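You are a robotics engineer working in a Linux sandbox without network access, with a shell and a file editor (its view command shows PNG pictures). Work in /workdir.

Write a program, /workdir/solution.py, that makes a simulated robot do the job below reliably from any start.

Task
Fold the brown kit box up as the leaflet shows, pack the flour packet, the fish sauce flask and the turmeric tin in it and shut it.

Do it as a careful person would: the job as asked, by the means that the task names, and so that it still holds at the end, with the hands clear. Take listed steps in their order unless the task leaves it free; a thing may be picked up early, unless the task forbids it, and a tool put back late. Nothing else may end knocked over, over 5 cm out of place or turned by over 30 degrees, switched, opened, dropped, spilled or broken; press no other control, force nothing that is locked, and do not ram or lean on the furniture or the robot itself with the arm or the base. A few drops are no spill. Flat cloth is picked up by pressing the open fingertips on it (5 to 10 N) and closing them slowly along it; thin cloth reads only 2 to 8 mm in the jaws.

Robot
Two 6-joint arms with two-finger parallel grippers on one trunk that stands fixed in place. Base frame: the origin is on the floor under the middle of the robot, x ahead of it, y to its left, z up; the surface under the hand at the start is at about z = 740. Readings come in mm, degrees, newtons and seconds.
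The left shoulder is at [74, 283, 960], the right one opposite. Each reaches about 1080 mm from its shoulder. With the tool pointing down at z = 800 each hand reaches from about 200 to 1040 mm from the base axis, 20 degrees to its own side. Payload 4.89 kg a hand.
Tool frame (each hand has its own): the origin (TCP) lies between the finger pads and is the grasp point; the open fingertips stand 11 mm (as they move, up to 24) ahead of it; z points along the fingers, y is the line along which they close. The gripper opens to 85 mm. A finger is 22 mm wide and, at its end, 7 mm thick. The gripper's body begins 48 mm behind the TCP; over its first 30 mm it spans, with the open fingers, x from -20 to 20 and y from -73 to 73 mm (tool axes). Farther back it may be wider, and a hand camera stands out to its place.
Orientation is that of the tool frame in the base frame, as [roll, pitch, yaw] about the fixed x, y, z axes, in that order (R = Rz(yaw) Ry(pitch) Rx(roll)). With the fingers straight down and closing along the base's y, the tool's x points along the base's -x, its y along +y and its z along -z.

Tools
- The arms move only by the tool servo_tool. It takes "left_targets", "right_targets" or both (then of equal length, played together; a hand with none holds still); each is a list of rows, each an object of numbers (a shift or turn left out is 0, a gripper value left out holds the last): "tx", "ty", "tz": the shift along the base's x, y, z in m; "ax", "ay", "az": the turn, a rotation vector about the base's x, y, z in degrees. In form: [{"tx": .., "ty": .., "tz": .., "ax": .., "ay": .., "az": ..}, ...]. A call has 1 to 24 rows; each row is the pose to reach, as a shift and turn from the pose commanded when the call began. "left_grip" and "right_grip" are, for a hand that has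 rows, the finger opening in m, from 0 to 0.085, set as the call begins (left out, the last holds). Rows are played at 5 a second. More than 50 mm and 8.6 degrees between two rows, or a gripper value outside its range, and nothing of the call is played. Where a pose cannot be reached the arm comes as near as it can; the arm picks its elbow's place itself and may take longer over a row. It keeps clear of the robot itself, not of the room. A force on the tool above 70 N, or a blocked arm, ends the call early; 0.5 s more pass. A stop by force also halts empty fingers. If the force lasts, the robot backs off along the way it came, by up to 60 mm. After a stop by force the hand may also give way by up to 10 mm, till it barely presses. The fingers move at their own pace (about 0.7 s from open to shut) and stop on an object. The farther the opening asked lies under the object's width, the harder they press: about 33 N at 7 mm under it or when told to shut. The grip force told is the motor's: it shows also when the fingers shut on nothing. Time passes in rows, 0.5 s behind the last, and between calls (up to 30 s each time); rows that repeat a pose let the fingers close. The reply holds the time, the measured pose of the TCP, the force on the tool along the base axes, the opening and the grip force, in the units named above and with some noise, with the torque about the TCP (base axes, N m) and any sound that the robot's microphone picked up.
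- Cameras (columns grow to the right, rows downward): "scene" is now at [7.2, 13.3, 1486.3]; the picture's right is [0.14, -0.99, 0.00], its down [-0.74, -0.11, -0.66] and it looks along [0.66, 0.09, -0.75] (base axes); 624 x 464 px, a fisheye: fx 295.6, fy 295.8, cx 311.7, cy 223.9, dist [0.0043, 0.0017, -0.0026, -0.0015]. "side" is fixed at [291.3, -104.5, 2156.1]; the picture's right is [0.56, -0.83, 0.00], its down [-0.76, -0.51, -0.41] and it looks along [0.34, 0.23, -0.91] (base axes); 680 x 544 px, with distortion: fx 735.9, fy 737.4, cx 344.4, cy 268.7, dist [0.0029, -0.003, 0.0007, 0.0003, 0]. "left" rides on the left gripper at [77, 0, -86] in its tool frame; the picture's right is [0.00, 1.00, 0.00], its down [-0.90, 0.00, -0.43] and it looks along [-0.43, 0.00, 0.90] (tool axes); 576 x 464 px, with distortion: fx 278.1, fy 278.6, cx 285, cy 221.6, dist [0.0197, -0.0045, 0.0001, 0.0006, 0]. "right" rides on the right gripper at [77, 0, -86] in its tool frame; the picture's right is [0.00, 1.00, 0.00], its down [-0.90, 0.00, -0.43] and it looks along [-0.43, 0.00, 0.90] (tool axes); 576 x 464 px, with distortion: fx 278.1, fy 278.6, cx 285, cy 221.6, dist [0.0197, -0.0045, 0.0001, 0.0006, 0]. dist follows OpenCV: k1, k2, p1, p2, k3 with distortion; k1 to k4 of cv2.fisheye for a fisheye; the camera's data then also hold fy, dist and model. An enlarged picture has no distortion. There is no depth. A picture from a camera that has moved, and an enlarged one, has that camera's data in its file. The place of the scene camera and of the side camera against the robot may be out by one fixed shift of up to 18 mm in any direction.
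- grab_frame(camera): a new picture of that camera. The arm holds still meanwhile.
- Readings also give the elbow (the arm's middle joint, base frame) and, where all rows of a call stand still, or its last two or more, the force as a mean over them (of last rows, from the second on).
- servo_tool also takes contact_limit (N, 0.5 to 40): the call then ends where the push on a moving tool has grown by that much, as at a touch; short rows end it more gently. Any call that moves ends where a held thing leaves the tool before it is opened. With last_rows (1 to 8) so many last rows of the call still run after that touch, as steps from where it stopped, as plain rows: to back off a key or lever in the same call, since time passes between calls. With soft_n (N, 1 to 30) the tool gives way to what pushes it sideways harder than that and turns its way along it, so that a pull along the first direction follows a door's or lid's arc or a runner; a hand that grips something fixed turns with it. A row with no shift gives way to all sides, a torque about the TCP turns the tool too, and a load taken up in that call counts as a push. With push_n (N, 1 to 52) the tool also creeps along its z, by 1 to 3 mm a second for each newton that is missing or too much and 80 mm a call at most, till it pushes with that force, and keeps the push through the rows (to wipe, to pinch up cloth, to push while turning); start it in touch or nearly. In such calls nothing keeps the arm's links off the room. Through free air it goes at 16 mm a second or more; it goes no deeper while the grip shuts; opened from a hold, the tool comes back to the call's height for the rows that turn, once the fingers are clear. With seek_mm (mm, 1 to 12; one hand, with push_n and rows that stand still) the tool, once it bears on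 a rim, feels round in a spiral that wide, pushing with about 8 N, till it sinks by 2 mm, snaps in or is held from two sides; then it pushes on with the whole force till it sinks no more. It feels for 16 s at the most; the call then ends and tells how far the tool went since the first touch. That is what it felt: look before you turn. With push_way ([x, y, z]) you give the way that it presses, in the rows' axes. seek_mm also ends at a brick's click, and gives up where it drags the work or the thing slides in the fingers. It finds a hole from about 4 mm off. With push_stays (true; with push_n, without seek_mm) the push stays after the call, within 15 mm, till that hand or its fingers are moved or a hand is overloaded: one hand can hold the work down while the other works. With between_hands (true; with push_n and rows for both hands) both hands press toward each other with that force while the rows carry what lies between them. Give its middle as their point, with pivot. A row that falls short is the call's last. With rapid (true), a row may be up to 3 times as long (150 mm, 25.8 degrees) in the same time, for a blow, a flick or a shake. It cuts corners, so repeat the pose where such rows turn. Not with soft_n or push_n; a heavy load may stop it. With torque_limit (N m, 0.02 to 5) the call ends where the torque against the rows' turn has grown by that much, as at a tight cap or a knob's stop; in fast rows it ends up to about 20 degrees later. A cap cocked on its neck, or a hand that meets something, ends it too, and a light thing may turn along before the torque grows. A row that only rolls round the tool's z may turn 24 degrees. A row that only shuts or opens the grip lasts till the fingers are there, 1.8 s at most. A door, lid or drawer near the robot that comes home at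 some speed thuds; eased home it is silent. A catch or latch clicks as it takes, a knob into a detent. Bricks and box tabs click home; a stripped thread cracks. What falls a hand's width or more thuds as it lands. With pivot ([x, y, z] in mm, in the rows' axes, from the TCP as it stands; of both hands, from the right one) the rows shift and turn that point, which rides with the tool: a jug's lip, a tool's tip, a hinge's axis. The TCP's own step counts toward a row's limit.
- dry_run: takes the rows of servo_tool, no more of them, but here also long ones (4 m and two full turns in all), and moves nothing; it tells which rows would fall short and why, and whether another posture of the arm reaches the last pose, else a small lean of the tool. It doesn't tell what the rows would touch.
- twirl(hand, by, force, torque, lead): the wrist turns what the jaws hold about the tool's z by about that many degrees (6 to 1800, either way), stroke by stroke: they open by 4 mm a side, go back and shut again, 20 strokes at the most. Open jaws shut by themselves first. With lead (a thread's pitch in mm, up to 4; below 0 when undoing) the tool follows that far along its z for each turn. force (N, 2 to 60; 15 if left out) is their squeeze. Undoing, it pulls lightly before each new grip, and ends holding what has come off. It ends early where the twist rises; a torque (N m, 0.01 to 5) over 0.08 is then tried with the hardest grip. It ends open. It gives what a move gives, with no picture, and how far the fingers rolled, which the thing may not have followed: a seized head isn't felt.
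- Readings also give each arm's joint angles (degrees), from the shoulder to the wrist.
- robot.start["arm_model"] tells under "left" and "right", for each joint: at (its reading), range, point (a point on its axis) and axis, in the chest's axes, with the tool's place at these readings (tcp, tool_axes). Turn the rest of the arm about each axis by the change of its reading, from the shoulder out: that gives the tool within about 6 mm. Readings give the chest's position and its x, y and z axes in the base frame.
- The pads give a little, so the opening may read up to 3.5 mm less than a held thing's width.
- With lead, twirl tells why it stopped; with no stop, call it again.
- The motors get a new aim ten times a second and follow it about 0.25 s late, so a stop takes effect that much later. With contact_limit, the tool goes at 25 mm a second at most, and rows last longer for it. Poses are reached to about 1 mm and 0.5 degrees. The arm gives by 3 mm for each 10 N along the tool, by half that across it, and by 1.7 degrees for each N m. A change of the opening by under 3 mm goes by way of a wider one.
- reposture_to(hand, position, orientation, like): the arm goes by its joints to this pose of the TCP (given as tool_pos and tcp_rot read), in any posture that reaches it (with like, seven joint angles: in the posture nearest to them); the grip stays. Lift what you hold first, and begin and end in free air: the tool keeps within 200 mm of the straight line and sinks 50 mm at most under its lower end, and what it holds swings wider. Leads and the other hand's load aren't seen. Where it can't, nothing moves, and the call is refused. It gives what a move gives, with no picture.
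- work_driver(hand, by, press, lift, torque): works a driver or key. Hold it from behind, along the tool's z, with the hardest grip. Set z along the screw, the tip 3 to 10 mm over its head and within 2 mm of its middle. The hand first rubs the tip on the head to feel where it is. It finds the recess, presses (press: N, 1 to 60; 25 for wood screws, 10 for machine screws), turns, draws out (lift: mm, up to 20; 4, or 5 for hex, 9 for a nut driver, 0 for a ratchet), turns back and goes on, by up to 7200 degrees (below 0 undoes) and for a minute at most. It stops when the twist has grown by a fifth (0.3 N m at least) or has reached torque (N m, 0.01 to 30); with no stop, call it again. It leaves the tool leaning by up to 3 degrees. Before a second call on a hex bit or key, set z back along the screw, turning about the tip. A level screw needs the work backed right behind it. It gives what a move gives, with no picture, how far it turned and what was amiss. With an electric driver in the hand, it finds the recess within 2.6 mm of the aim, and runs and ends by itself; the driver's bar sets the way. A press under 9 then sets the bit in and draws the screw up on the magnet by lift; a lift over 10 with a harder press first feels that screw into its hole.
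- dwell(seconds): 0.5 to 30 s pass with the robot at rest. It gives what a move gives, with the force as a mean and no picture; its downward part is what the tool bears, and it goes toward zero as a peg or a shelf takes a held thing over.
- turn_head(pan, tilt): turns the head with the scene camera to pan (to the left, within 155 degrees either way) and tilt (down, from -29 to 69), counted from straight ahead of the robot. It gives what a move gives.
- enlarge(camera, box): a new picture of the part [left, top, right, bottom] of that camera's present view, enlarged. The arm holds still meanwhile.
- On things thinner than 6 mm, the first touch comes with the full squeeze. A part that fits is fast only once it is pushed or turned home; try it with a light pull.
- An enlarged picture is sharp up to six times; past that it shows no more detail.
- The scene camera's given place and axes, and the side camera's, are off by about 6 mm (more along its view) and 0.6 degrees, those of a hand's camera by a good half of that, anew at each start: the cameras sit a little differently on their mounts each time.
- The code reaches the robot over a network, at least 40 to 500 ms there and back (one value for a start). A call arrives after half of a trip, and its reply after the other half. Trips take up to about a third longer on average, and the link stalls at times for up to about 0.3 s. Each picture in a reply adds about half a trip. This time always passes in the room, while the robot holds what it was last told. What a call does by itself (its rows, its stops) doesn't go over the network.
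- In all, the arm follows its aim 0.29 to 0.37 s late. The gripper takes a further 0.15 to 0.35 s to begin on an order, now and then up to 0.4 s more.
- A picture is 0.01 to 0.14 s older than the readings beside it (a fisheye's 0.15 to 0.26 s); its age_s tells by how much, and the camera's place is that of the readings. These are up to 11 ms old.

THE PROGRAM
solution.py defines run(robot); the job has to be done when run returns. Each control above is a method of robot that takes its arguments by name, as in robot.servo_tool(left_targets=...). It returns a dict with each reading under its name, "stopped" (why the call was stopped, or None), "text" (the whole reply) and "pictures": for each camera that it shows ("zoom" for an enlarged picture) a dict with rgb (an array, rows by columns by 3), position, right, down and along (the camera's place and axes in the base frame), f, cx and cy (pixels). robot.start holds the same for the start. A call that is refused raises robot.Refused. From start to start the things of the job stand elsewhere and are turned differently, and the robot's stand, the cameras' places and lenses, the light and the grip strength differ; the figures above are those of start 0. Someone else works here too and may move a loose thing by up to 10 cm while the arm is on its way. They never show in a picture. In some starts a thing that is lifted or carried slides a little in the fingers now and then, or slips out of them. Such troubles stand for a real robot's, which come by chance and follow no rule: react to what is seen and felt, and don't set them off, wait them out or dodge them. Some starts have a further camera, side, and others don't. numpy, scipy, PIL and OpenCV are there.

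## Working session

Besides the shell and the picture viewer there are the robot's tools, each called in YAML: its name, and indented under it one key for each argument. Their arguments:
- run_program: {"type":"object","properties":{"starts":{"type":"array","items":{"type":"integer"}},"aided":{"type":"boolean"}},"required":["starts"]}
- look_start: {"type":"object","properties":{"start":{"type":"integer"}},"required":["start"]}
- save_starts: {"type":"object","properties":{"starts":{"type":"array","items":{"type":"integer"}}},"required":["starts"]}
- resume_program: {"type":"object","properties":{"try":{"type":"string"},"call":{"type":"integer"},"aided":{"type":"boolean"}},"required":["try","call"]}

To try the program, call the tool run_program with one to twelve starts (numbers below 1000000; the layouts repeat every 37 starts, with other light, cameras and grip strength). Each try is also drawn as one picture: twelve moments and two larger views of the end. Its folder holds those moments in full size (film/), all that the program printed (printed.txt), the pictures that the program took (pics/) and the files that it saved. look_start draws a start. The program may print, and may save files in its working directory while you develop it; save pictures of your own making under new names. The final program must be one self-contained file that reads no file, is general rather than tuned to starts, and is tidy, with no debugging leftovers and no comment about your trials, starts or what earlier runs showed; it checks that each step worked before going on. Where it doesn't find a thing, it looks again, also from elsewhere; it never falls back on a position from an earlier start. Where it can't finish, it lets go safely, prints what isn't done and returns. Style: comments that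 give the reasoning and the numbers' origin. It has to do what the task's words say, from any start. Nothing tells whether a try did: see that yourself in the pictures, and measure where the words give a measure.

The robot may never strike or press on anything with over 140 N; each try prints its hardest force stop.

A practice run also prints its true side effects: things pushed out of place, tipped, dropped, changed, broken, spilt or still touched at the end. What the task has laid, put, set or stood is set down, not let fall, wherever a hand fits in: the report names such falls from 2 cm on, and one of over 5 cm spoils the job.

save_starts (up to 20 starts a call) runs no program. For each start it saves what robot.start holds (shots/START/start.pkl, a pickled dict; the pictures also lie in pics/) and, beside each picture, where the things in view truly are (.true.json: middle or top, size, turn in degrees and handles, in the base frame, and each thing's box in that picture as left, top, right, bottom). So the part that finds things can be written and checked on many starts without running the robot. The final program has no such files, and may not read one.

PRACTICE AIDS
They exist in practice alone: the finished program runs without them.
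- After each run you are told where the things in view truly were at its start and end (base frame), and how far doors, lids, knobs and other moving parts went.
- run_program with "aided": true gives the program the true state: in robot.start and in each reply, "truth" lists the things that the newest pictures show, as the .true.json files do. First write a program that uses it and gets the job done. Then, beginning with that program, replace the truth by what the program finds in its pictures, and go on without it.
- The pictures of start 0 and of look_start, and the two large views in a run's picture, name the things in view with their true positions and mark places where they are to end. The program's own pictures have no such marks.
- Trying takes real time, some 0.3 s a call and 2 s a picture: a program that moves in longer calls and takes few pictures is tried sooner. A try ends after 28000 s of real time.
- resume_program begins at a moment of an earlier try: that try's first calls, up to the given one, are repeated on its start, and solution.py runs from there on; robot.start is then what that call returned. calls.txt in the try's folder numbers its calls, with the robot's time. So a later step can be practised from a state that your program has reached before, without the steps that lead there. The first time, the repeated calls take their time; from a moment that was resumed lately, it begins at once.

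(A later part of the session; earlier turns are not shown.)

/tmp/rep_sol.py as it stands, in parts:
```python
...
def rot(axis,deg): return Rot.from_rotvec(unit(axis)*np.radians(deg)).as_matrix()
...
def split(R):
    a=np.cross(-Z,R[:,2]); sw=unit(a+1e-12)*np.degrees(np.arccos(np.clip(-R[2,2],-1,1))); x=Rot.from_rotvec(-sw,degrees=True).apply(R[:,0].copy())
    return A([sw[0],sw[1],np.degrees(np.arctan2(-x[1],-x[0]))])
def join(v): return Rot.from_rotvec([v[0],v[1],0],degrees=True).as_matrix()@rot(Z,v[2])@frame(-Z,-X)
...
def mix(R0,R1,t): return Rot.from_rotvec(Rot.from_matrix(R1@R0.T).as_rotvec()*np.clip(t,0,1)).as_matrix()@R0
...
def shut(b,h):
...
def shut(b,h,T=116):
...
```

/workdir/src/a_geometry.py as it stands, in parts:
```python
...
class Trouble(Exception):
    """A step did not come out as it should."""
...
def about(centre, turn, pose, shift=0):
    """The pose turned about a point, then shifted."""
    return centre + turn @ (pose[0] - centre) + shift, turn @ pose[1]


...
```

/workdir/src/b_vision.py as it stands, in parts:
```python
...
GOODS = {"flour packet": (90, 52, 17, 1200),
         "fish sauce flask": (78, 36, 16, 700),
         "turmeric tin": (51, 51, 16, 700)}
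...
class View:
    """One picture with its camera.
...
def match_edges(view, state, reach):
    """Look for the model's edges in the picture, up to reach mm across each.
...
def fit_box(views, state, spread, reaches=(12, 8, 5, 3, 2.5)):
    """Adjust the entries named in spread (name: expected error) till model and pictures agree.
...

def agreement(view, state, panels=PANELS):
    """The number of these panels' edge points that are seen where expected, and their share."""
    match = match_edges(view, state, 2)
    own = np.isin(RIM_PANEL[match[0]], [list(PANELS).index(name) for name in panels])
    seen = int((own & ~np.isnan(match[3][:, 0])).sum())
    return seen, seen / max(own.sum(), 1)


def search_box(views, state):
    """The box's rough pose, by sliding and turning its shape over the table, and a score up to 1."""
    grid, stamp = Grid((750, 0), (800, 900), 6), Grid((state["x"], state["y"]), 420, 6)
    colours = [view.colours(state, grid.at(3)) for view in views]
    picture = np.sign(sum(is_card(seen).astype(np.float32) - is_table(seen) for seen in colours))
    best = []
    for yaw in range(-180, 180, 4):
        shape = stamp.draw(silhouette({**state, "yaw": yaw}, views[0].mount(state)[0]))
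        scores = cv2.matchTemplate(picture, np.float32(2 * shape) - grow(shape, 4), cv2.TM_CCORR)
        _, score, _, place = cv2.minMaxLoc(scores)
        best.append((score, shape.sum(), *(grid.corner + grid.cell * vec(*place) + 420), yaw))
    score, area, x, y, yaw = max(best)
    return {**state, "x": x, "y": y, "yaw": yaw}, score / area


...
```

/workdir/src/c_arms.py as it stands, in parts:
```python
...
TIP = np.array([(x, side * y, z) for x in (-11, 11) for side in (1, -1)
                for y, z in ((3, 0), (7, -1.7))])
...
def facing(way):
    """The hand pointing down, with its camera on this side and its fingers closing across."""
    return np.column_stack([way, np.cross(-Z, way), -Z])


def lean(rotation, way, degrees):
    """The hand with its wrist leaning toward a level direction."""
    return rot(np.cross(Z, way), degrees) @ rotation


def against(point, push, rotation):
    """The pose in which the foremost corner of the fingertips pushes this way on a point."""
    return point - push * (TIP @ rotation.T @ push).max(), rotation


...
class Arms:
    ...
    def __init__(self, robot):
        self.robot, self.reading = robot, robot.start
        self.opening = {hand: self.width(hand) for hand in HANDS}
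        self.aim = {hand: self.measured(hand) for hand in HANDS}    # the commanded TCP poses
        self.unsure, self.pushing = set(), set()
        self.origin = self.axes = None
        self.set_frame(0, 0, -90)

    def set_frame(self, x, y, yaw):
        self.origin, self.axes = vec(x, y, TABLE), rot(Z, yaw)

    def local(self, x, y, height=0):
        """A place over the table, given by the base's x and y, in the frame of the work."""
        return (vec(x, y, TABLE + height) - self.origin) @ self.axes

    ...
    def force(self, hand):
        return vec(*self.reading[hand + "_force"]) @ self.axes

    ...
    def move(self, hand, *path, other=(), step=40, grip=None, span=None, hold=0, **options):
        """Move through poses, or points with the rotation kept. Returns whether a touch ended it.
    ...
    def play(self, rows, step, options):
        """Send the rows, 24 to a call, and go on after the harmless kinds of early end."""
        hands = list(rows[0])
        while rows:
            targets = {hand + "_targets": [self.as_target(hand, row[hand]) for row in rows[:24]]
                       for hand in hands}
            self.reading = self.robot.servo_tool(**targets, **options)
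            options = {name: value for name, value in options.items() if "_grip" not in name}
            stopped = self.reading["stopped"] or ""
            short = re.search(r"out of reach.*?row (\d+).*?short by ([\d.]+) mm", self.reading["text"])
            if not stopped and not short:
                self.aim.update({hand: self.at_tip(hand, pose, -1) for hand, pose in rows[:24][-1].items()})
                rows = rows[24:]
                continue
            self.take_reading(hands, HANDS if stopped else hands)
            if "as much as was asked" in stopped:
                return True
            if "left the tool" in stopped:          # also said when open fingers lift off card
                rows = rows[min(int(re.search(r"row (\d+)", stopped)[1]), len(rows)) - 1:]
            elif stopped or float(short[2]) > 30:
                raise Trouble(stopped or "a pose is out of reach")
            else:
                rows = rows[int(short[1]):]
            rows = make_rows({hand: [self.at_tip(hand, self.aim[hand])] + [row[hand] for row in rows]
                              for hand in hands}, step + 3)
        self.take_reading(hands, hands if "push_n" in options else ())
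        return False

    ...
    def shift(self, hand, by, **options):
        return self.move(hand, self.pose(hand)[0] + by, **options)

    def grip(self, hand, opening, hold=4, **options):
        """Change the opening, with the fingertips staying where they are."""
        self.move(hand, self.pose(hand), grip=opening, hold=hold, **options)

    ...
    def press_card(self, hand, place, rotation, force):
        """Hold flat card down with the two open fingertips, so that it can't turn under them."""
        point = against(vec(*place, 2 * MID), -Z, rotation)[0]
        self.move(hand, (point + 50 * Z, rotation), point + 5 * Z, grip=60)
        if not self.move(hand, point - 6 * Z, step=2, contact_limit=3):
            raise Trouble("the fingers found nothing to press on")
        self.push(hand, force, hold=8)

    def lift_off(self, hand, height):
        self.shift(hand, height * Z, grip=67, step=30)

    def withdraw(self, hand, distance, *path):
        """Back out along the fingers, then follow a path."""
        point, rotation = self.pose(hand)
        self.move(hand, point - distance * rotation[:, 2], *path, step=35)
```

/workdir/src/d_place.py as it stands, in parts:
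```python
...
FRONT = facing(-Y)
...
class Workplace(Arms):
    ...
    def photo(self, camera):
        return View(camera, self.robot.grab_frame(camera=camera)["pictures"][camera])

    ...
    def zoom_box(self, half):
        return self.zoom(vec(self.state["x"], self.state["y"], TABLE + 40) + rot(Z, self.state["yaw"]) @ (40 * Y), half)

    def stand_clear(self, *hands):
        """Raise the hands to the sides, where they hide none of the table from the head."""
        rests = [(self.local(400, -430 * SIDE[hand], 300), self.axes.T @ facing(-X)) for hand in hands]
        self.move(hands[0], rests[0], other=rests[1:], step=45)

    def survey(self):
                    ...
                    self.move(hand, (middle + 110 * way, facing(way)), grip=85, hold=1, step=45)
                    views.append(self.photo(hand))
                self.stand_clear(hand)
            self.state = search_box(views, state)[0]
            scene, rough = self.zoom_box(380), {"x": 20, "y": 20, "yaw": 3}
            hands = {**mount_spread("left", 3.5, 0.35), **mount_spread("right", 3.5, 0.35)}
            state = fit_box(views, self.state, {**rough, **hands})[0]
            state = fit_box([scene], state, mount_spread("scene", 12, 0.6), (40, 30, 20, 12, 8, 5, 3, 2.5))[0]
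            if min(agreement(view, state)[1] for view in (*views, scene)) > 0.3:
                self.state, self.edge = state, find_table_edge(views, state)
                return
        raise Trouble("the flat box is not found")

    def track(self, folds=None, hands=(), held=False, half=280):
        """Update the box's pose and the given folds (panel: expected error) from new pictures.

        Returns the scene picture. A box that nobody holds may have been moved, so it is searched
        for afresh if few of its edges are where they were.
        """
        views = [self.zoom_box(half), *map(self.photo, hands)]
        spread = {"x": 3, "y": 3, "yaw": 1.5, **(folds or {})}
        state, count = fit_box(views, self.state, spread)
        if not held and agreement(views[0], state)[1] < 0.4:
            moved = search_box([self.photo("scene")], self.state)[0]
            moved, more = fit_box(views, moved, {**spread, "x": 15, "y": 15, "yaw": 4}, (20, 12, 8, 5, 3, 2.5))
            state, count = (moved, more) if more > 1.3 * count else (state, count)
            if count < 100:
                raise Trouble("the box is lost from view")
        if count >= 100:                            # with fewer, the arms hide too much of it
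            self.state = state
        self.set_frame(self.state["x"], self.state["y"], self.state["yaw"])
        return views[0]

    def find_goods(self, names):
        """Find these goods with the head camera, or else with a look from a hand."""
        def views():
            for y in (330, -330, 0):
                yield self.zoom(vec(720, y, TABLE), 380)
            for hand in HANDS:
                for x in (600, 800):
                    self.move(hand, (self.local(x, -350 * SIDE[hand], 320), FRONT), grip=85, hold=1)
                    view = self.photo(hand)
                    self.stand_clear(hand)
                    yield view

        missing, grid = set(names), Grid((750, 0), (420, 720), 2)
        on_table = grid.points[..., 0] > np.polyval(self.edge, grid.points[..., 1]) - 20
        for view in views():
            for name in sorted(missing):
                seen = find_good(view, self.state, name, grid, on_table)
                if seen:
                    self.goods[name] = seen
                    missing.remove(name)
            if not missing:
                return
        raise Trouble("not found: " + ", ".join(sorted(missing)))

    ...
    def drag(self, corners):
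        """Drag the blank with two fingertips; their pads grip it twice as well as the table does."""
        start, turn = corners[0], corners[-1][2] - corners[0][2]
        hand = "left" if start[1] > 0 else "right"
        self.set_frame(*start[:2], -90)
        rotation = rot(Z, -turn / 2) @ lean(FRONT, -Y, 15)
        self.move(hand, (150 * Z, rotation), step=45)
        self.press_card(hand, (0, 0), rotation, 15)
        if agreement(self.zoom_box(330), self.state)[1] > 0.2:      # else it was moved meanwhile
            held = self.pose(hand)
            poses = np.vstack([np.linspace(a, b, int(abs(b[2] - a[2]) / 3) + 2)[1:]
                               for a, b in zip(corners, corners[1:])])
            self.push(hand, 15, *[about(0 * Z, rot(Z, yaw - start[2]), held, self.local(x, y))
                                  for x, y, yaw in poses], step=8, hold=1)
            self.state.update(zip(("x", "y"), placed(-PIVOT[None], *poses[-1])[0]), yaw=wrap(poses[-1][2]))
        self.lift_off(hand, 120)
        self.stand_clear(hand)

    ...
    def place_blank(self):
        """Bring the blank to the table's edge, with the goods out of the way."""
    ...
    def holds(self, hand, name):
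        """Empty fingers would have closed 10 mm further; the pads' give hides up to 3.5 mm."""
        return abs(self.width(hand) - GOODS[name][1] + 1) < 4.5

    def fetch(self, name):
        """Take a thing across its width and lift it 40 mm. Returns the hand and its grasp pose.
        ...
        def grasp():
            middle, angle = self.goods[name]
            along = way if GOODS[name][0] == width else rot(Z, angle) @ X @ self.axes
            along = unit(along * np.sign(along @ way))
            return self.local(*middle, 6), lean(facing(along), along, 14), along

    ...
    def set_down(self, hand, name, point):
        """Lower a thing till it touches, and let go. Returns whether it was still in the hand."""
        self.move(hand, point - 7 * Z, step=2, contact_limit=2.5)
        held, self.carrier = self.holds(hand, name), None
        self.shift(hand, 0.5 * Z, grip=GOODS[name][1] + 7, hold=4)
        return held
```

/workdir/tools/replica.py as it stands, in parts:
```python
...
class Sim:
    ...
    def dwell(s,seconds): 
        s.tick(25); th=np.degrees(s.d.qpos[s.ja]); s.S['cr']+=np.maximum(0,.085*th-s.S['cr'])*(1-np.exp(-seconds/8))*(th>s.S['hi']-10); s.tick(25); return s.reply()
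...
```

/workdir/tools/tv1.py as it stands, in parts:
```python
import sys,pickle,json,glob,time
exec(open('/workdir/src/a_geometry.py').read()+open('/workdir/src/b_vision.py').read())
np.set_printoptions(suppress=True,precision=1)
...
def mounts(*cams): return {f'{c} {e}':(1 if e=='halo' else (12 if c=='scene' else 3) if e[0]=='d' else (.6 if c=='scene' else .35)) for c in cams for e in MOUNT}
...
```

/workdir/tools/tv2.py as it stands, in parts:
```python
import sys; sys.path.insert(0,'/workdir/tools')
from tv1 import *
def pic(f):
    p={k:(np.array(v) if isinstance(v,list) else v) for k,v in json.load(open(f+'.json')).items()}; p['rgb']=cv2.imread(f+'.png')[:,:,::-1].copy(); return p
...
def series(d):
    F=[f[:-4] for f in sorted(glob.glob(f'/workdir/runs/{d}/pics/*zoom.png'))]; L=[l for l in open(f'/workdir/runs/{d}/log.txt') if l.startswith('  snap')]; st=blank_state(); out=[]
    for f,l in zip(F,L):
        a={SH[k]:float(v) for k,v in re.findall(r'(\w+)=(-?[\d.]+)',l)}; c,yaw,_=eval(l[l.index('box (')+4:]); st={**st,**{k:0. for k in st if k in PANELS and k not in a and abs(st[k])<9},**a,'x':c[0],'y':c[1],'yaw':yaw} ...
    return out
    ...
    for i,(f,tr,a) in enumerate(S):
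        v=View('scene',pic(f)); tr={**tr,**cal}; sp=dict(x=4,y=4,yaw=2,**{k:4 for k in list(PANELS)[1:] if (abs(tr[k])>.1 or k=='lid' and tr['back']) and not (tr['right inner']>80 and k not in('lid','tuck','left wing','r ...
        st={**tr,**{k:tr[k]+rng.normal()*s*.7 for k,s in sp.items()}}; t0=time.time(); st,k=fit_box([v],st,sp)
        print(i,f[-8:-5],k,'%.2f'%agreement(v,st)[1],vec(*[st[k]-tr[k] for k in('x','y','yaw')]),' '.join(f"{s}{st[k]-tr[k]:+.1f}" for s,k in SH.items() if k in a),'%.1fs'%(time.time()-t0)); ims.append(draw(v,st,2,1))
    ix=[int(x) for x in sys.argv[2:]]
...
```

```bash
cd /workdir; cat > src/e_job.py <<'E'


# ------------------------------------------------------------------------------------ folding

INSIDE = lean(FRONT, -Y, 14)        # for work inside the box: it keeps the wrist off the open lid
BACK_CREASE = vec(0, WALL_Y, MID)
LID_CREASE = vec(0, 56, HEIGHT)
# Where each thing goes: its X, the height it rests on, and a tilt that keeps the gripper's links
# (33 mm wider than the thing on each side) off the side wall. The floor, 171 by 110 mm, leaves no
# room for fingers beside a third thing, so the tin goes on the flour.
PACKING = {"fish sauce flask": (34, 3, 9), "flour packet": (-33, 3, 11), "turmeric tin": (-25, 20, 3)}


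def from_above(hand, degrees):
    """The hand leaning out to its own side, fingers closing along Y, camera outward."""
    return lean(facing(X * SIDE[hand]), X * SIDE[hand], degrees)


def from_side(hand, degrees):
    """The same with the camera on top, for leaning far."""
    return lean(facing(-X * SIDE[hand]), X * SIDE[hand], degrees)


def on_flap(crease, way, toward, angle, distance, rotation):
    """The pose that bears on a flap, this far from its crease, when it is folded by an angle.

    Unfolded, the flap points along way; folded by 90 degrees it points along toward.
    """
    along, push = way * cos(angle) + toward * sin(angle), toward * cos(angle) - way * sin(angle)
    return against(crease + along * distance - push * MID, push, rotation)


def on_side_flap(hand, angle, y):
    """Under the tip of a side flap, which lifts all its three panels as one."""
    out = X * SIDE[hand]
    rotation = mix(lean(FRONT, out, 38), INSIDE, (angle - 50) / 45)
    return on_flap(out * OUTER_X + (0, y, MID), out, Z, angle, 136, rotation)


def astride(lid, tuck):
    """Pose and opening of a hand over the ridge of lid and tuck, its pads 45 mm down each slope."""
    half = 90 - tuck / 2
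    tilt, ridge = rot(X, lid - half), LID_CREASE + rot(X, lid) @ Z * (TUCK_Y - LID_Y)
    return (ridge - tilt @ Z * 45 * cos(half), tilt @ facing(X)), min(90 * sin(half) - 1, 85)


class Job(Workplace):
    """The steps of the leaflet."""

    def rest(self, hand):
        """A pose beside the box from which the hand hides little of it."""
        return vec(260 * SIDE[hand], -70, 160), INSIDE

    def check_card(self, hand, what):
        """Shut on card the fingers read about 3 mm, on nothing 0."""
        if self.width(hand) < 1.2:
            raise Trouble(f"the fingers missed the {what}")

    def fold_back_wall(self):
        for _ in range(3):
            self.raise_back_wall()
            self.track({"back": 70})
            if self.state["back"] > 50:
                return
            self.stand_clear(*HANDS)
            self.place_blank()
        raise Trouble("the back wall does not stay up")

    def raise_back_wall(self):
        """No finger gets under card that lies flat, so the blank is tipped over the table's edge."""
        low, high = from_side("right", 60), rot(Z, 32) @ from_side("right", 52)

        def on_back(angle, distance):
            return on_flap(BACK_CREASE + 50 * X, Y, Z, angle, distance, mix(low, high, (angle - 20) / 60))

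        self.move("right", ((170, 272, 120), low), (130, 272, 20), grip=0)
        point, rotation = against(vec(20, -115, 12), -Z, lean(FRONT, -Y, 15))
        self.move("left", (point + 60 * Z, rotation), point, grip=67)
        self.shift("left", -19 * Z, step=3)         # tips it by 7 degrees: the tuck rises 40 mm
        self.move("right", (110, 272, 14), (45, 272, 14), step=15)
        self.shift("left", 25 * Z, step=4)
        self.press_card("left", (20, -30), lean(FRONT, -Y, 30), 30)

        # Up by the tuck, then on by the wall itself, which leaves the lid's crease unbent.
        self.move("right", *[on_back(angle, 215) for angle in range(10, 101, 10)], on_back(102, 55), step=25)
        self.move("right", *[on_back(angle, 55) for angle in range(105, 141, 5)], step=8)
        self.robot.dwell(seconds=5)
        self.move("right", *[(on_back(angle, 55)[0], high) for angle in range(130, 59, -10)],
                  (190, 130, 70), step=12)
        self.lift_off("left", 40)
        self.move("right", (270, 0, 130), other=[(-150, -90, 130)])

    def fold_front_wall(self):
        """It must stand at over 80 degrees, or its ears wedge the side walls."""
        for seconds in (22, 30, 30):
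            self.raise_front_wall(seconds)
            self.track({"front": 83, "back": 69})
            if self.state["front"] > 81:
                return
        if self.state["front"] < 78:
            raise Trouble("the front wall does not stay up")

    def raise_front_wall(self, seconds):
        # With the table near the robot, a wrist that leans far would meet the robot's body.
        low = lean(FRONT, -Y, np.interp(self.state["x"], (460, 530), (25, 36)))
        high = lean(lean(FRONT, -Y, 30), X, 30)

        def on_front(angle, distance=56):
            return on_flap(vec(50, -WALL_Y, MID), -Y, Z, angle, distance, mix(low, high, (angle - 50) / 50))

        self.move("left", (-15, -30, 110))
        self.press_card("left", (-15, 24), lean(FRONT, Y, 8), 34)
        self.move("right", ((170, -165, 80), low), (50, -160, 20), grip=0)
        self.move("right", on_front(-22, 100), on_front(-25, 66),
                  *[on_front(angle, np.interp(angle, (0, 60), (62, 56))) for angle in range(-10, 131, 10)],
                  step=12)
        # The crease takes 4 N. Near 140 degrees the ears meet the side flaps and the force climbs.
        for angle in range(139, 150, 2):
            self.move("right", on_front(angle), step=5, hold=2)
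            if np.linalg.norm(self.force("right")) > 8:
                break
        self.robot.dwell(seconds=seconds)           # a crease takes its set in some 20 s
        self.move("right", *[on_front(angle) for angle in range(130, 59, -10)], (70, -110, 110), step=12)
        self.lift_off("left", 110)
        self.move("right", self.rest("right"))

    def hold_front_wall(self, hand, x=40):
        """Pinch the front wall upright and press the box down by it."""
        rotation, point = from_above(hand, 25), vec(x * SIDE[hand], -58, 44)
        self.move(hand, (point - 80 * rotation[:, 2] - 8 * Y, rotation), grip=60)
        self.move(hand, point - 10 * rotation[:, 2] - 8 * Y, step=25)
        self.move(hand, point, grip=0, hold=5)
        self.check_card(hand, "front wall")
        self.push(hand, 12)
        self.track({"front": 90}, held=True)

    def release_front_wall(self, hand):
        """Let it lean back gently: a jolt would take it further than its crease does."""
        self.shift(hand, 2 * Z, grip=24, hold=5)
        self.shift(hand, -8 * Y, grip=50, step=4, hold=2)
        self.withdraw(hand, 70, (260 * SIDE[hand], -80, 130))

    def fold_ears(self):
        """The right ones first, so that the right hand ends up holding the box for the left wall."""
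        self.hold_front_wall("left")
        self.fold_ear_pair("right")
        self.release_front_wall("left")
        self.track({"front": 83, "back": 66})
        self.hold_front_wall("right")
        self.fold_ear_pair("left")

    def fold_ear_pair(self, hand):
        ears = {f"{hand} back ear": 78, f"{hand} front ear": 86}
        todo = list(ears)
        for _ in range(2):
            for ear in todo:
                self.sweep_ear(hand, 1 if "back" in ear else -1)
            self.move(hand, (260 * SIDE[hand], -40, 130))
            self.track({**ears, "back": 65}, held=True)
            todo = [ear for ear in ears if self.state[ear] < 55]
            if not todo:
                return
        raise Trouble(f"the {todo[0]} does not stay in")

    def sweep_ear(self, hand, end):
        """Sweep the ear at the back (end 1) or front (-1) round to 168 degrees; half of it stays."""
        s = SIDE[hand]
        first, last = rot(Z, 6 * s * end) @ from_side(hand, 60), rot(Z, -25 * s * end) @ from_side(hand, 50)

        def on_ear(angle):
            # The fingers stay just over the card, where a leaning wall's ear is still in its place.
            rotation, distance = mix(first, last, (angle - 40) / 110), np.interp(angle, (-45, 0, 30, 100), (56, 42, 40, 30))
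            point = on_flap(vec(EAR_X * s, WALL_Y * end, 0), X * s, -Y * end, angle, distance, rotation)[0]
            return vec(*point[:2], 6.5 - (TIP @ rotation[2]).min()), rotation

        point, rotation = on_ear(-45)
        self.move(hand, (point + (95 * s, 0, 50), rotation), grip=0)
        self.move(hand, point + (50 * s, 0, 8), point, step=25)
        self.move(hand, *map(on_ear, (*range(-30, 160, 15), 168)), step=10, hold=1)
        self.move(hand, *map(on_ear, range(153, 55, -15)), on_ear(60)[0] + (70 * s, 0, 25), step=14)

    def fold_left_wall(self):
        held = self.pose("right", felt=True)
        self.get_under_side_flap("left", -10, held, about(vec(90, -56, 0), rot(Y, 7) @ rot(X, 8), held, 17 * Z))
        # Bent up once, the flap stays on the finger while the right hand changes its hold.
        self.move("left", *[on_side_flap("left", angle, -10) for angle in (*range(20, 91, 10), *range(80, 29, -10))], step=22)
        self.release_front_wall("right")
        self.track({"front": 83, "back": 64, "left outer": 39, "left top": 1, "left inner": 1}, hands=["right"])
        self.hold_back_wall_upright()
        self.move("left", *[on_side_flap("left", angle, 8) for angle in range(30, 91, 10)], step=20, hold=1)
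        self.roll_wall("left")

    def fold_right_wall(self):
        self.move("left", ((-90.5, 4, 45), INSIDE))
        self.grip("left", 0)
        self.check_card("left", "left wall")
        self.grip("right", 40)
        self.withdraw("right", 80, (230, -60, 150))
        self.track({"front": 84, "back": 89}, held=True)
        # While it is lifted the box also goes 20 mm back from the table's edge.
        held = self.pose("left", felt=True)
        self.state["x"], self.state["y"], _ = self.origin + self.axes @ (20 * Y)
        self.set_frame(self.state["x"], self.state["y"], self.state["yaw"])
        self.get_under_side_flap("right", 8, held, about(vec(-95, 0, 0), rot(Y, -6), held, 6 * Z))
        self.move("right", *[on_side_flap("right", angle, 8) for angle in range(20, 91, 10)], step=20, hold=1)
        self.roll_wall("right")
        for hand in ("right", "left"):
            self.grip(hand, 20)
            self.withdraw(hand, 80, self.rest(hand))
        self.state.update({"front": 90.0, "back": 90.0})
        self.track({"lid": 0})

    def get_under_side_flap(self, hand, y, held, tipped):
        """The other hand tips the box, so that the flap leaves the table, and sets it down again."""
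        s = SIDE[hand]
        for _ in range(3):
            self.move(hand, ((290 * s, y, 100), lean(FRONT, X * s, 38)), (275 * s, y, 12),
                      other=[tipped], grip=0, step=30)
            self.move(hand, (228 * s, y, 12), step=15)
            self.move(hand, on_side_flap(hand, 15, y), other=[(held[0] + 2.5 * Z, held[1])], step=8)
            self.push(OTHER[hand], 12)
            self.state.update({f"{hand} top": 8.0, f"{hand} inner": 8.0})
            self.track({f"{hand} outer": 13}, held=True)
            if self.state[f"{hand} outer"] > 4:
                return
        raise Trouble(f"the finger does not get under the {hand} side flap")

    def hold_back_wall_upright(self):
        """Hold the box by the right back ear, and turn the back wall upright by it.

        A side wall rolled over a leaning ear jams on it and locks the wall at that angle.
        """
        back = self.state["back"]
        point, rotation = about(BACK_CREASE, rot(X, back - 83.5), (vec(91, 24, 38), lean(FRONT, -Y, 19)))
        self.move("right", (point - 70 * rotation[:, 2], rotation), grip=44)
        self.move("right", point - 3 * rotation[:, 2], step=25)
        self.move("right", point, grip=0, hold=5)
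        self.check_card("right", "right back ear")
        self.push("right", 8)
        held, aim = self.pose("right", felt=True), self.pose("right")
        self.push("right", 10, *[about(BACK_CREASE, rot(X, turn), held, aim[0] - held[0])
                                 for turn in np.linspace(0, 88 - back, 6)[1:]], hold=4)
        self.state["right back ear"] = 89.0
        self.track({"back": 88, "left outer": 34}, held=True)

    def roll_wall(self, hand):
        """Roll the upright side flap over the ears and push its tabs into the floor's slots."""
        s = SIDE[hand]

        def at(x, z, opening=0):
            """The pose that has the inner finger's pad at x, or the hand's middle if no opening is given."""
            return vec((x + opening / 2) * s, 4, z), INSIDE

        # The inner finger takes the flap over and down, round the wall's top (x 90, z 77), while
        # the outer one comes down behind the wall. Then both squeeze the double wall together.
        self.clicked = False
        self.move(hand, at(108, 134, 76), grip=76, hold=3)
        self.move(hand, *[at(91 + 58 * cos(a) + 8 * sin(a), 77 + 58 * sin(a) - 2 * cos(a), 76)
                          for a in range(100, 161, 10)], step=12)
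        self.move(hand, at(36, 80, 76), at(40, 38, 76), step=10)
        self.move(hand, *4 * [at(78, 27)], at(85, 23), grip=46, step=6)
        self.move(hand, *4 * [at(85, 20)], at(90.5, 19), grip=24, step=6)
        self.move(hand, at(90.5, 19), grip=12, hold=4)
        self.move(hand, at(90.5, 19), grip=7, hold=3)
        # Gripped loosely, the wall lets the fingers slide down till the palm bears on its top.
        for _ in range(2):
            self.push(hand, 48, hold=14, stays=False)
            if self.clicked and self.force(hand)[2] > 42:
                break
        self.shift(hand, 15 * Z, grip=18, step=5)
        if not self.clicked:
            self.press_wall_top(hand)
        if not self.clicked:
            raise Trouble(f"the {hand} wall's tabs do not click home")
        self.state.update({f"{hand} {panel}": 90.0 for panel in ("front ear", "back ear", "outer", "top", "inner")})

    def press_wall_top(self, hand):
        """Press on the inner edge of a double wall's top, and come back down astride the wall."""
        s = SIDE[hand]
        self.move(hand, ((90 * s, 4, 90), INSIDE), step=20)
        self.move(hand, (88.5 * s, 0, 84), grip=0, hold=3)
        self.move(hand, (88.5 * s, 0, 70), step=2, contact_limit=5)
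        self.push(hand, 40, hold=18, stays=False)
        self.move(hand, (90.5 * s, 4, 92), step=10)
        self.grip(hand, 30)
        self.move(hand, (90.5 * s, 4, 45), step=10)

    def pack(self, name):
        x, floor, tilt = PACKING[name]
        tilted, width = rot(Y, -tilt * np.sign(x)), GOODS[name][1]
        for _ in range(4):
            hand, (grasp, rotation) = self.fetch(name)
            point, up = vec(x, 4, floor + grasp[2] + width / 2 * sin(tilt)), tilted @ Z
            self.move(hand, ((260 * SIDE[hand], -15, 60), INSIDE), (245 * SIDE[hand], -15, 115), step=30)
            if self.holds(hand, name):
                self.track()
                self.move(hand, (point + 105 * up, tilted @ INSIDE), step=30)
                if self.move(hand, point + 10 * up, step=5, contact_limit=6):
                    raise Trouble(f"the {name} meets something on its way into the box")
                packed = self.set_down(hand, name, point)
                self.shift(hand, 110 * up, step=30)
                self.move(hand, self.rest(hand))
                if packed:
                    return
            self.carrier = None
            self.stand_clear(*HANDS)
            self.track()
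            self.find_goods([name])
            if (np.abs(self.local(*self.goods[name][0])[:2]) < (OUTER_X, WALL_Y)).all():
                return                              # it has slipped into the box
        raise Trouble(f"the {name} keeps slipping out of the fingers")

    def fold_lid_flaps(self):
        """The tuck and the right wing with the lid held, the left wing with the front wall held."""
        self.track({"lid": 0})
        point, rotation = vec(-62, 59, 139), from_side("left", 50)
        self.move("left", (point - 110 * rotation[:, 2] - 20 * X, rotation), grip=50)
        self.move("left", point - 5 * rotation[:, 2], step=25)
        self.move("left", point, grip=0, hold=5)
        self.check_card("left", "lid")
        self.track(held=True)
        self.fold_flap("tuck", 56, 30, self.bend_tuck)
        self.fold_flap("right wing", 90, 70, lambda: self.bend_wing("right"))
        self.move("right", ((200, -90, 150), from_above("right", 25)))
        self.hold_front_wall("right", x=12)
        self.grip("left", 50)
        self.withdraw("left", 110)
        self.fold_flap("left wing", 90, 70, lambda: self.bend_wing("left"))
        self.grip("right", 30)
        self.withdraw("right", 70, (200, -90, 170))

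    def fold_flap(self, panel, expected, least, bend):
        for _ in range(2):
            bend()
            self.track({panel: expected, "lid": 0}, held=True)
            if self.state[panel] > least:
                return
        raise Trouble(f"the {panel} does not stay folded")

    def bend_tuck(self):
        """To 112 degrees only. The spring it keeps presses it on the front wall and holds the lid."""
        def on_tuck(angle):
            return on_flap(vec(48, 60, 185), Z, -Y, angle, 48, from_side("right", 55))

        point, rotation = on_tuck(-25)
        self.move("right", (point + 140 * X, rotation), point, grip=0)
        self.move("right", *map(on_tuck, (*range(-10, 100, 15), 112)), step=12, hold=2)
        self.move("right", *map(on_tuck, range(97, 30, -15)), on_tuck(35)[0] + 130 * X, step=16)

    def bend_wing(self, hand):
        """Hook the wing round with one finger, then pinch it flat on the lid: it comes back to 90."""
        def front_finger(x, y):
            return vec(x * SIDE[hand], 59 + y + 38, 138), from_side(hand, 70)

        hook = ((124, 24), (122, 0), (112, -24), (98, -40), (86, -46), (68, -45), (50, -40))
        self.move(hand, front_finger(200, 28), grip=76)
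        self.move(hand, *[front_finger(x, y) for x, y in hook], step=12)
        self.move(hand, (40 * SIDE[hand], 55, 135), grip=11, hold=5)
        self.move(hand, front_finger(50, -40), grip=76, hold=3)
        self.move(hand, *[front_finger(x, -46) for x in (68, 200)], step=16)

    def shut_lid(self):
        self.track({"lid": 0, "tuck": 55})
        for _ in range(3):
            self.close_lid()
            self.stand_clear(*HANDS)
            self.robot.dwell(seconds=2)             # a lid whose tuck is outside springs up again
            self.state["tuck"] = 88.0
            self.track({"lid": 91})
            if self.state["lid"] > 82:
                return
            self.track({"lid": self.state["lid"], "tuck": 50})
        raise Trouble("the lid does not stay shut")

    def close_lid(self):
        """Clamp the tuck in past square, so that it passes inside the front wall, and press home."""
        stop, rotation = against(vec(-8, 58.5, 32), -Y, rot(Z, -42) @ from_side("left", 55))
        behind = [stop + offset for offset in ((-170, 10, 70), (-100, 18, 10), (-40, 18, 0), (0, 14, 0))]
        self.move("left", (behind[0], rotation), *behind[1:], grip=0, step=35)
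        self.move("left", stop, step=7)             # so that the box can't slide away from the lid

        if self.state["lid"] < 20:
            # The front finger comes down on the tuck and folds it, the back one follows the lid.
            pose, opening = astride(33, 104)
            self.move("right", ((150, 0, 270), facing(X)), (0, 51, 250), grip=opening)
            self.move("right", (0, 49, 215), (0, 39, 185), (0, 20, 163), (0, 5, 146), pose, step=10)
        else:
            (point, rotation), opening = astride(self.state["lid"], 55)
            self.move("right", (point + 90 * Z, rotation), grip=opening)
            self.move("right", point, step=10)
            for lid, tuck in ((48, 70), (41, 88), (33, 104)):
                self.move("right", astride(lid, tuck)[0], grip=astride(lid, tuck)[1], step=5, hold=1)
        pose, opening = astride(33, 118)
        self.move("right", pose, grip=opening, hold=4)
        self.move("right", *[astride(lid, 118)[0] for lid in (38, 43, 48, 52, 56, 60, 62)], step=5)

        # The tuck's tip is in now. The hand rights itself about its back finger, which stays on
        # the lid, takes the front finger away over the wall, and pushes the lid down.
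        def back_finger(lid, tilt, width):
            return (LID_CREASE + rot(X, lid) @ Z * 65 - rot(X, tilt) @ Y * width / 2, rot(X, tilt) @ facing(X))

        self.move("right", *[back_finger(lid, tilt, opening) for lid, tilt in ((63, 22), (64, 14), (66, 7), (67, 0))], step=8)
        self.move("right", *2 * [back_finger(67, 0, 54)], back_finger(68, 0, 76), grip=76, step=30)
        self.move("right", *[back_finger(lid, 0, 76) for lid in (72, 76, 80, 84, 87)], step=4)
        self.move("right", back_finger(97, 0, 76), step=2, contact_limit=8)
        self.shift("right", 25 * Z, step=4)
        self.shift("right", 100 * Z)
        self.move("left", *behind[::-1], step=25)

    def let_go(self):
        """Set down what is carried, open the fingers and back away."""
        for hand in sorted(HANDS, key=lambda hand: hand != self.carrier):
            try:
                if hand == self.carrier:
                    self.move(hand, self.pose(hand)[0] * (1, 1, 0), step=3, contact_limit=3)
                self.grip(hand, min(self.width(hand) + 20, 85))
                self.withdraw(hand, 70)
                self.move(hand, self.pose(hand)[0] * (1, 1, 0) + 300 * Z, step=25)
            except (Trouble, self.robot.Refused) as trouble:
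                print(f"The {hand} hand could not back away: {trouble}")


def run(robot):
    job = Job(robot)
    steps = [("find the box", job.survey),
             ("lay it at the table's edge", job.place_blank),
             ("fold the back wall", job.fold_back_wall),
             ("fold the front wall", job.fold_front_wall),
             ("fold the ears", job.fold_ears),
             ("fold the left wall", job.fold_left_wall),
             ("fold the right wall", job.fold_right_wall),
             *[(f"pack the {name}", lambda name=name: job.pack(name)) for name in PACKING],
             ("fold the tuck and the wings", job.fold_lid_flaps),
             ("shut the lid", job.shut_lid)]
    for index, (_, step) in enumerate(steps):
        try:
            step()
        except (Trouble, robot.Refused) as trouble:
            job.let_go()
            print(f"Stopped: {trouble}. Not done: {', '.join(name for name, _ in steps[index:])}.")
            return
    print("The box is folded, packed and shut.")
E
python3 - <<'E'
s=open('/workdir/src/c_arms.py').read()
s=s.replace('''        self.origin = self.axes = None
''','''        self.clicked = False
        self.origin = self.axes = None
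''')
s=s.replace('''            stopped = self.reading["stopped"] or ""
''','''            self.clicked |= "click" in self.reading["text"]
            stopped = self.reading["stopped"] or ""
''')
open('/workdir/src/c_arms.py','w').write(s)
s=open('/workdir/src/d_place.py').read()
old=s[s.index('    def track('):s.index('    def find_goods(')]
s=s.replace(old,'''    def track(self, folds=None, hands=(), held=False, half=280):
        """Update the box's pose, and measure the given folds (panel: the angle expected).

        A box that nobody holds may have been moved, so it is searched for afresh if few of its
        edges are where they were.
        """
        folds = folds or {}
        views = [self.zoom_box(half), *map(self.photo, hands)]
        spread = {"x": 3, "y": 3, "yaw": 1.5, **dict.fromkeys(folds, 4)}
        self.state.update(folds)
        state, count = fit_box(views, self.state, spread)
        others = {panel: best_fold(views[0], state, panel) for panel in folds}
        if any(angle != state[panel] for panel, angle in others.items()):
            state, count = fit_box(views, {**state, **others}, spread)
        if not held and agreement(views[0], state)[1] < 0.4:
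            moved = search_box([self.photo("scene")], self.state)[0]
            moved, more = fit_box(views, moved, {**spread, "x": 15, "y": 15, "yaw": 4}, (20, 12, 8, 5, 3, 2.5))
            state, count = (moved, more) if more > 1.3 * count else (state, count)
            if count < 100:
                raise Trouble("the box is lost from view")
        if count >= 100:                            # with fewer, the arms hide too much of it
            self.state = state
        self.set_frame(self.state["x"], self.state["y"], self.state["yaw"])

''')
open('/workdir/src/d_place.py','w').write(s)
s=open('/workdir/src/b_vision.py').read()
old=s[s.index('def agreement('):s.index('def search_box')]
s=s.replace(old,'''def agreement(view, state, panels=PANELS):
    """The number of these panels' edge points that are seen where expected, and their share."""
    match = match_edges(view, state, 2)
    own = np.isin(RIM_PANEL[match[0]], [list(PANELS).index(name) for name in panels])
    seen = int((own & ~np.isnan(match[3][:, 0])).sum())
    return seen, seen / max(own.sum(), 1)


def best_fold(view, state, panel):
    """The panel's fold as the state has it, unless a much smaller one explains far more edges."""
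    family = [panel]
    for name, (parent, *_) in PANELS.items():
        family += [name] * (parent in family)
    seen, angle = max([(0, 0)] + [(agreement(view, {**state, panel: angle}, family)[0], angle)
                                  for angle in range(0, int(state[panel]) - 8, 4)])
    return float(angle) if seen > 1.3 * agreement(view, state, family)[0] + 8 else state[panel]


''')
open('/workdir/src/b_vision.py','w').write(s)
E
cat > tools/tv3.py <<'E'
"best_fold: false alarms (expected = truth) and detection (expected = done, truth = not yet)"
import sys; sys.path.insert(0,'/workdir/tools')
from tv2 import *
EXP={'back':70,'front':83,'right back ear':78,'right front ear':86,'left back ear':78,'left front ear':86,'left outer':13,'right outer':13,'tuck':56,'right wing':90,'left wing':90,'lid':91}
S=series(sys.argv[1]); v=View('scene',pic(S[0][0])); cal,k=fit_box([v],S[0][1],mounts('scene'),(30,20,12,8,5,3,2.5)); cal={k:x for k,x in cal.items() if k.startswith('scene')}
for i,(f,tr,a) in enumerate(S):
    if len(sys.argv)>2 and str(i) not in sys.argv[2:]: continue
    v=View('scene',pic(f)); tr=fit_box([v],{**tr,**cal},dict(x=2,y=2,yaw=1,back=3))[0]; out=[]
    for p,e in EXP.items():
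        if tr[p]>e-10:
            b=best_fold(v,tr,p)
            if b!=tr[p]: out.append(f'FALSE {p} {tr[p]:.0f}->{b}')
        else:
            st={**tr,p:e}
            if 'outer' in p: st.update({p.replace('outer',q):8 for q in('top','inner')})
            if p=='lid': st['tuck']=88
            b=best_fold(v,st,p); out.append(f"{''.join(w[0] for w in p.split())}:{tr[p]:.0f}>{'MISS' if b==e else int(b)}")
    print(i,*out,flush=True)
E
python3 tools/tv3.py 025_start0 0 3 4 5 6 7 8 9 11 14 15 18 22 23 24 26 27 35 37 38
```

```text
0 b:0>0 f:0>12 rbe:0>0 rfe:0>16 lbe:0>MISS lfe:0>16 lo:0>0 ro:0>0 t:0>0 rw:0>0 lw:0>MISS l:0>0
3 f:1>12 rbe:0>4 rfe:0>8 lbe:0>0 lfe:0>MISS lo:0>0 ro:0>0 t:0>MISS rw:2>8 lw:0>4 l:0>4
4 rbe:0>0 rfe:-1>0 lbe:0>0 lfe:-1>0 lo:0>0 ro:0>0 t:0>44 rw:1>8 lw:0>4 l:0>0
5 rbe:0>0 rfe:-1>0 lbe:0>MISS lfe:-1>0 lo:0>0 ro:0>0 t:0>36 rw:0>8 lw:0>4 l:0>0
6 lbe:0>4 lfe:-1>0 lo:0>0 ro:0>0 t:0>MISS rw:1>12 lw:0>8 l:0>4
7 lbe:0>4 lfe:-1>MISS lo:0>0 ro:0>0 t:0>32 rw:1>0 lw:0>8 l:0>0
8 FALSE left front ear 86->4.0 ro:0>0 t:0>MISS rw:0>MISS lw:0>8 l:0>8
9 FALSE left front ear 86->20.0 ro:0>0 t:0>MISS rw:0>12 lw:0>8 l:0>4
11 FALSE right front ear 86->0.0 FALSE left front ear 86->16.0 ro:0>MISS t:0>MISS rw:1>MISS lw:0>0 l:0>0
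14 FALSE right back ear 89->76.0 FALSE right front ear 86->0.0 ro:0>0 t:0>MISS rw:1>4 lw:0>MISS l:0>0
15 FALSE right back ear 89->76.0 FALSE right front ear 86->0.0 t:0>MISS rw:0>4 lw:0>MISS l:0>0
18 FALSE right back ear 90->80.0 FALSE right front ear 90->80.0 FALSE left back ear 90->80.0 FALSE left front ear 90->72.0 t:0>0 rw:1>4 lw:0>0 l:0>0
22 FALSE right back ear 90->80.0 FALSE right front ear 90->80.0 FALSE left back ear 90->80.0 FALSE left front ear 90->72.0 t:0>0 rw:1>4 lw:0>0 l:3>4
23 FALSE right front ear 90->80.0 FALSE left back ear 90->80.0 FALSE left front ear 90->72.0 rw:0>MISS lw:0>0 l:3>4
24 FALSE right front ear 90->80.0 FALSE left back ear 90->80.0 FALSE left front ear 90->72.0 rw:0>MISS l:0>0
26 FALSE right front ear 90->80.0 FALSE left back ear 90->80.0 FALSE left front ear 90->72.0 FALSE left wing 169->92.0 l:0>0
27 FALSE right back ear 90->80.0 FALSE right front ear 90->80.0 FALSE left back ear 90->80.0 FALSE left front ear 90->72.0 l:-1>0
35 FALSE front 90->40.0 FALSE right back ear 90->80.0 FALSE right front ear 90->80.0 FALSE left back ear 90->80.0 FALSE left front ear 90->72.0 t:39>44 FALSE right wing 90->76.0 FALSE left wing 90->68.0
37 FALSE front 90->76.0 FALSE right back ear 90->80.0 FALSE right front ear 90->80.0 FALSE left back ear 90->80.0 FALSE left front ear 90->72.0 FALSE left wing 90->76.0 l:64>48
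38 FALSE right back ear 90->80.0 FALSE right front ear 90->80.0 FALSE left back ear 90->80.0 FALSE left front ear 90->72.0 FALSE right wing 90->76.0 l:54>MISS
```

```bash
cd /workdir; python3 - <<'E'
s=open('/workdir/src/b_vision.py').read()
old=s[s.index('def agreement('):s.index('def search_box')]
s=s.replace(old,'''def agreement(view, state):
    """The share of the model's edges that are seen where it has them."""
    return np.mean(~np.isnan(match_edges(view, state, 2)[3][:, 0]))


def best_fold(views, state, panel):
    """The panel's fold as the state has it, unless a smaller one explains clearly more edges."""
    def edges(view, angle):
        _, _, gauge, found = match_edges(view, {**state, panel: angle}, 2)
        return found[~np.isnan(found[:, 0])] * np.median(np.linalg.norm(gauge, axis=1))     # in mm

    def unexplained(points, by):
        return int((np.linalg.norm(points[:, None] - by, axis=2).min(1, initial=np.inf) > 5).sum())

    angles = np.arange(0, state[panel] - 8, 4.0)
    gains = np.zeros(len(angles))
    for view in views:
        known = edges(view, state[panel])
        gains += [unexplained(other, known) - unexplained(known, other)
                  for other in (edges(view, angle) for angle in angles)]
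    return angles[np.argmax(gains)] if gains.max(initial=0) > 6 else state[panel]


''')
s=s.replace('''        _, _, gauge, found = match_edges(view, {**state, panel: angle}, 2)
        return found[~np.isnan(found[:, 0])] * np.median(np.linalg.norm(gauge, axis=1))     # in mm
''','''        found = match_edges(view, {**state, panel: angle}, 2)[3]
        distance = np.linalg.norm(view.picture["position"] - (state["x"], state["y"], TABLE))
        return found[~np.isnan(found[:, 0])] * distance / view.picture["f"]      # roughly in mm
''')
open('/workdir/src/b_vision.py','w').write(s)
s=open('/workdir/src/d_place.py').read()
s=s.replace('agreement(view, state)[1]','agreement(view, state)').replace('agreement(views[0], state)[1]','agreement(views[0], state)').replace('self.state)[1] > 0.2','self.state) > 0.2').replace('best_fold(views[0],','best_fold(views,')
open('/workdir/src/d_place.py','w').write(s)
E
sed -i 's/best_fold(v,/best_fold([v],/g' tools/tv3.py; sed -i 's/agreement(v,st)\[1\]/agreement(v,st)/' tools/tv2.py
(python3 tools/tv3.py 025_start0 0 3 4 5 6 7 8 9 11 14 15 18 22 23 24 26 27 35 37 38 > /tmp/o1 &  python3 tools/tv3.py 024_start37 0 5 8 9 11 13 14 15 17 19 21 22 25 32 34 > /tmp/o2; wait; cat /tmp/o1; echo; cat /tmp/o2)
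```

```text
0 b:0>0 f:0>8 rbe:0>0 rfe:0>0 lbe:0>MISS lfe:0>0 lo:0>0 ro:0>0 t:0>0 rw:0>0 lw:0>0 l:0>0
3 f:1>0 rbe:0>0 rfe:0>0 lbe:0>0 lfe:0>MISS lo:0>0 ro:0>0 t:0>MISS rw:2>4 lw:0>0 l:0>4
4 rbe:0>0 rfe:-1>0 lbe:0>0 lfe:-1>MISS lo:0>0 ro:0>0 t:0>32 rw:1>0 lw:0>0 l:0>0
5 rbe:0>0 rfe:-1>0 lbe:0>MISS lfe:-1>0 lo:0>0 ro:0>0 t:0>32 rw:0>0 lw:0>0 l:0>0
6 lbe:0>0 lfe:-1>0 lo:0>0 ro:0>0 t:0>MISS rw:1>12 lw:0>0 l:0>4
7 lbe:0>0 lfe:-1>MISS lo:0>0 ro:0>0 t:0>32 rw:1>0 lw:0>0 l:0>0
8 ro:0>0 t:0>MISS rw:0>MISS lw:0>8 l:0>4
9 ro:0>0 t:0>MISS rw:0>8 lw:0>8 l:0>4
11 ro:0>4 t:0>MISS rw:1>MISS lw:0>0 l:0>0
14 FALSE right back ear 89->76.0 ro:0>0 t:0>MISS rw:1>0 lw:0>MISS l:0>0
15 FALSE right back ear 89->76.0 t:0>MISS rw:0>4 lw:0>MISS l:0>0
18 t:0>0 rw:1>0 lw:0>0 l:0>0
22 t:0>0 rw:1>0 lw:0>0 l:3>4
23 rw:0>MISS lw:0>0 l:3>4
24 rw:0>MISS l:0>0
26 FALSE left wing 169->92.0 l:0>0
27 l:-1>0
35 t:39>40
37 l:64>48
38 l:54>MISS

0 b:0>0 f:0>0 rbe:0>0 rfe:0>0 lbe:0>MISS lfe:0>0 lo:0>0 ro:0>0 t:0>0 rw:0>0 lw:0>0 l:0>0
5 f:1>0 rbe:0>0 rfe:0>0 lbe:0>0 lfe:0>MISS lo:0>0 ro:0>0 t:0>40 rw:2>0 lw:0>0 l:-13>56
8 rbe:0>0 rfe:-1>0 lbe:0>0 lfe:-1>0 lo:0>0 ro:0>0 t:0>MISS rw:1>16 lw:0>16 l:-13>0
9 rbe:0>0 rfe:-1>0 lbe:0>MISS lfe:-1>0 lo:0>0 ro:0>0 t:0>44 rw:0>0 lw:0>0 l:-13>64
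11 rfe:-1>0 lbe:0>MISS lfe:-1>0 lo:0>0 ro:0>0 t:0>MISS rw:1>12 lw:0>4 l:-13>0
13 lbe:0>MISS lfe:-1>0 lo:0>0 ro:0>0 t:0>MISS rw:0>16 lw:0>4 l:-13>0
14 lbe:0>0 lfe:-1>0 lo:0>0 ro:0>0 t:0>MISS rw:1>0 lw:0>20 l:-13>0
15 lbe:0>0 lfe:-1>0 lo:0>0 ro:0>0 t:0>MISS rw:1>0 lw:0>0 l:-13>0
17 lfe:-1>0 lo:0>0 ro:0>MISS t:0>MISS rw:0>MISS lw:0>16 l:-13>0
19 lo:0>0 ro:0>MISS t:0>MISS rw:0>MISS lw:0>16 l:-13>0
21 ro:0>0 t:0>MISS rw:0>MISS lw:0>12 l:-13>0
22 ro:0>0 t:0>MISS rw:0>0 lw:0>24 l:-13>0
25 ro:0>MISS t:0>MISS rw:1>MISS lw:0>8 l:-13>0
32 FALSE right back ear 88->80.0 ro:0>0 t:0>MISS rw:1>8 lw:0>MISS l:-13>0
34 t:0>MISS rw:0>8 lw:0>MISS l:-13>0
```

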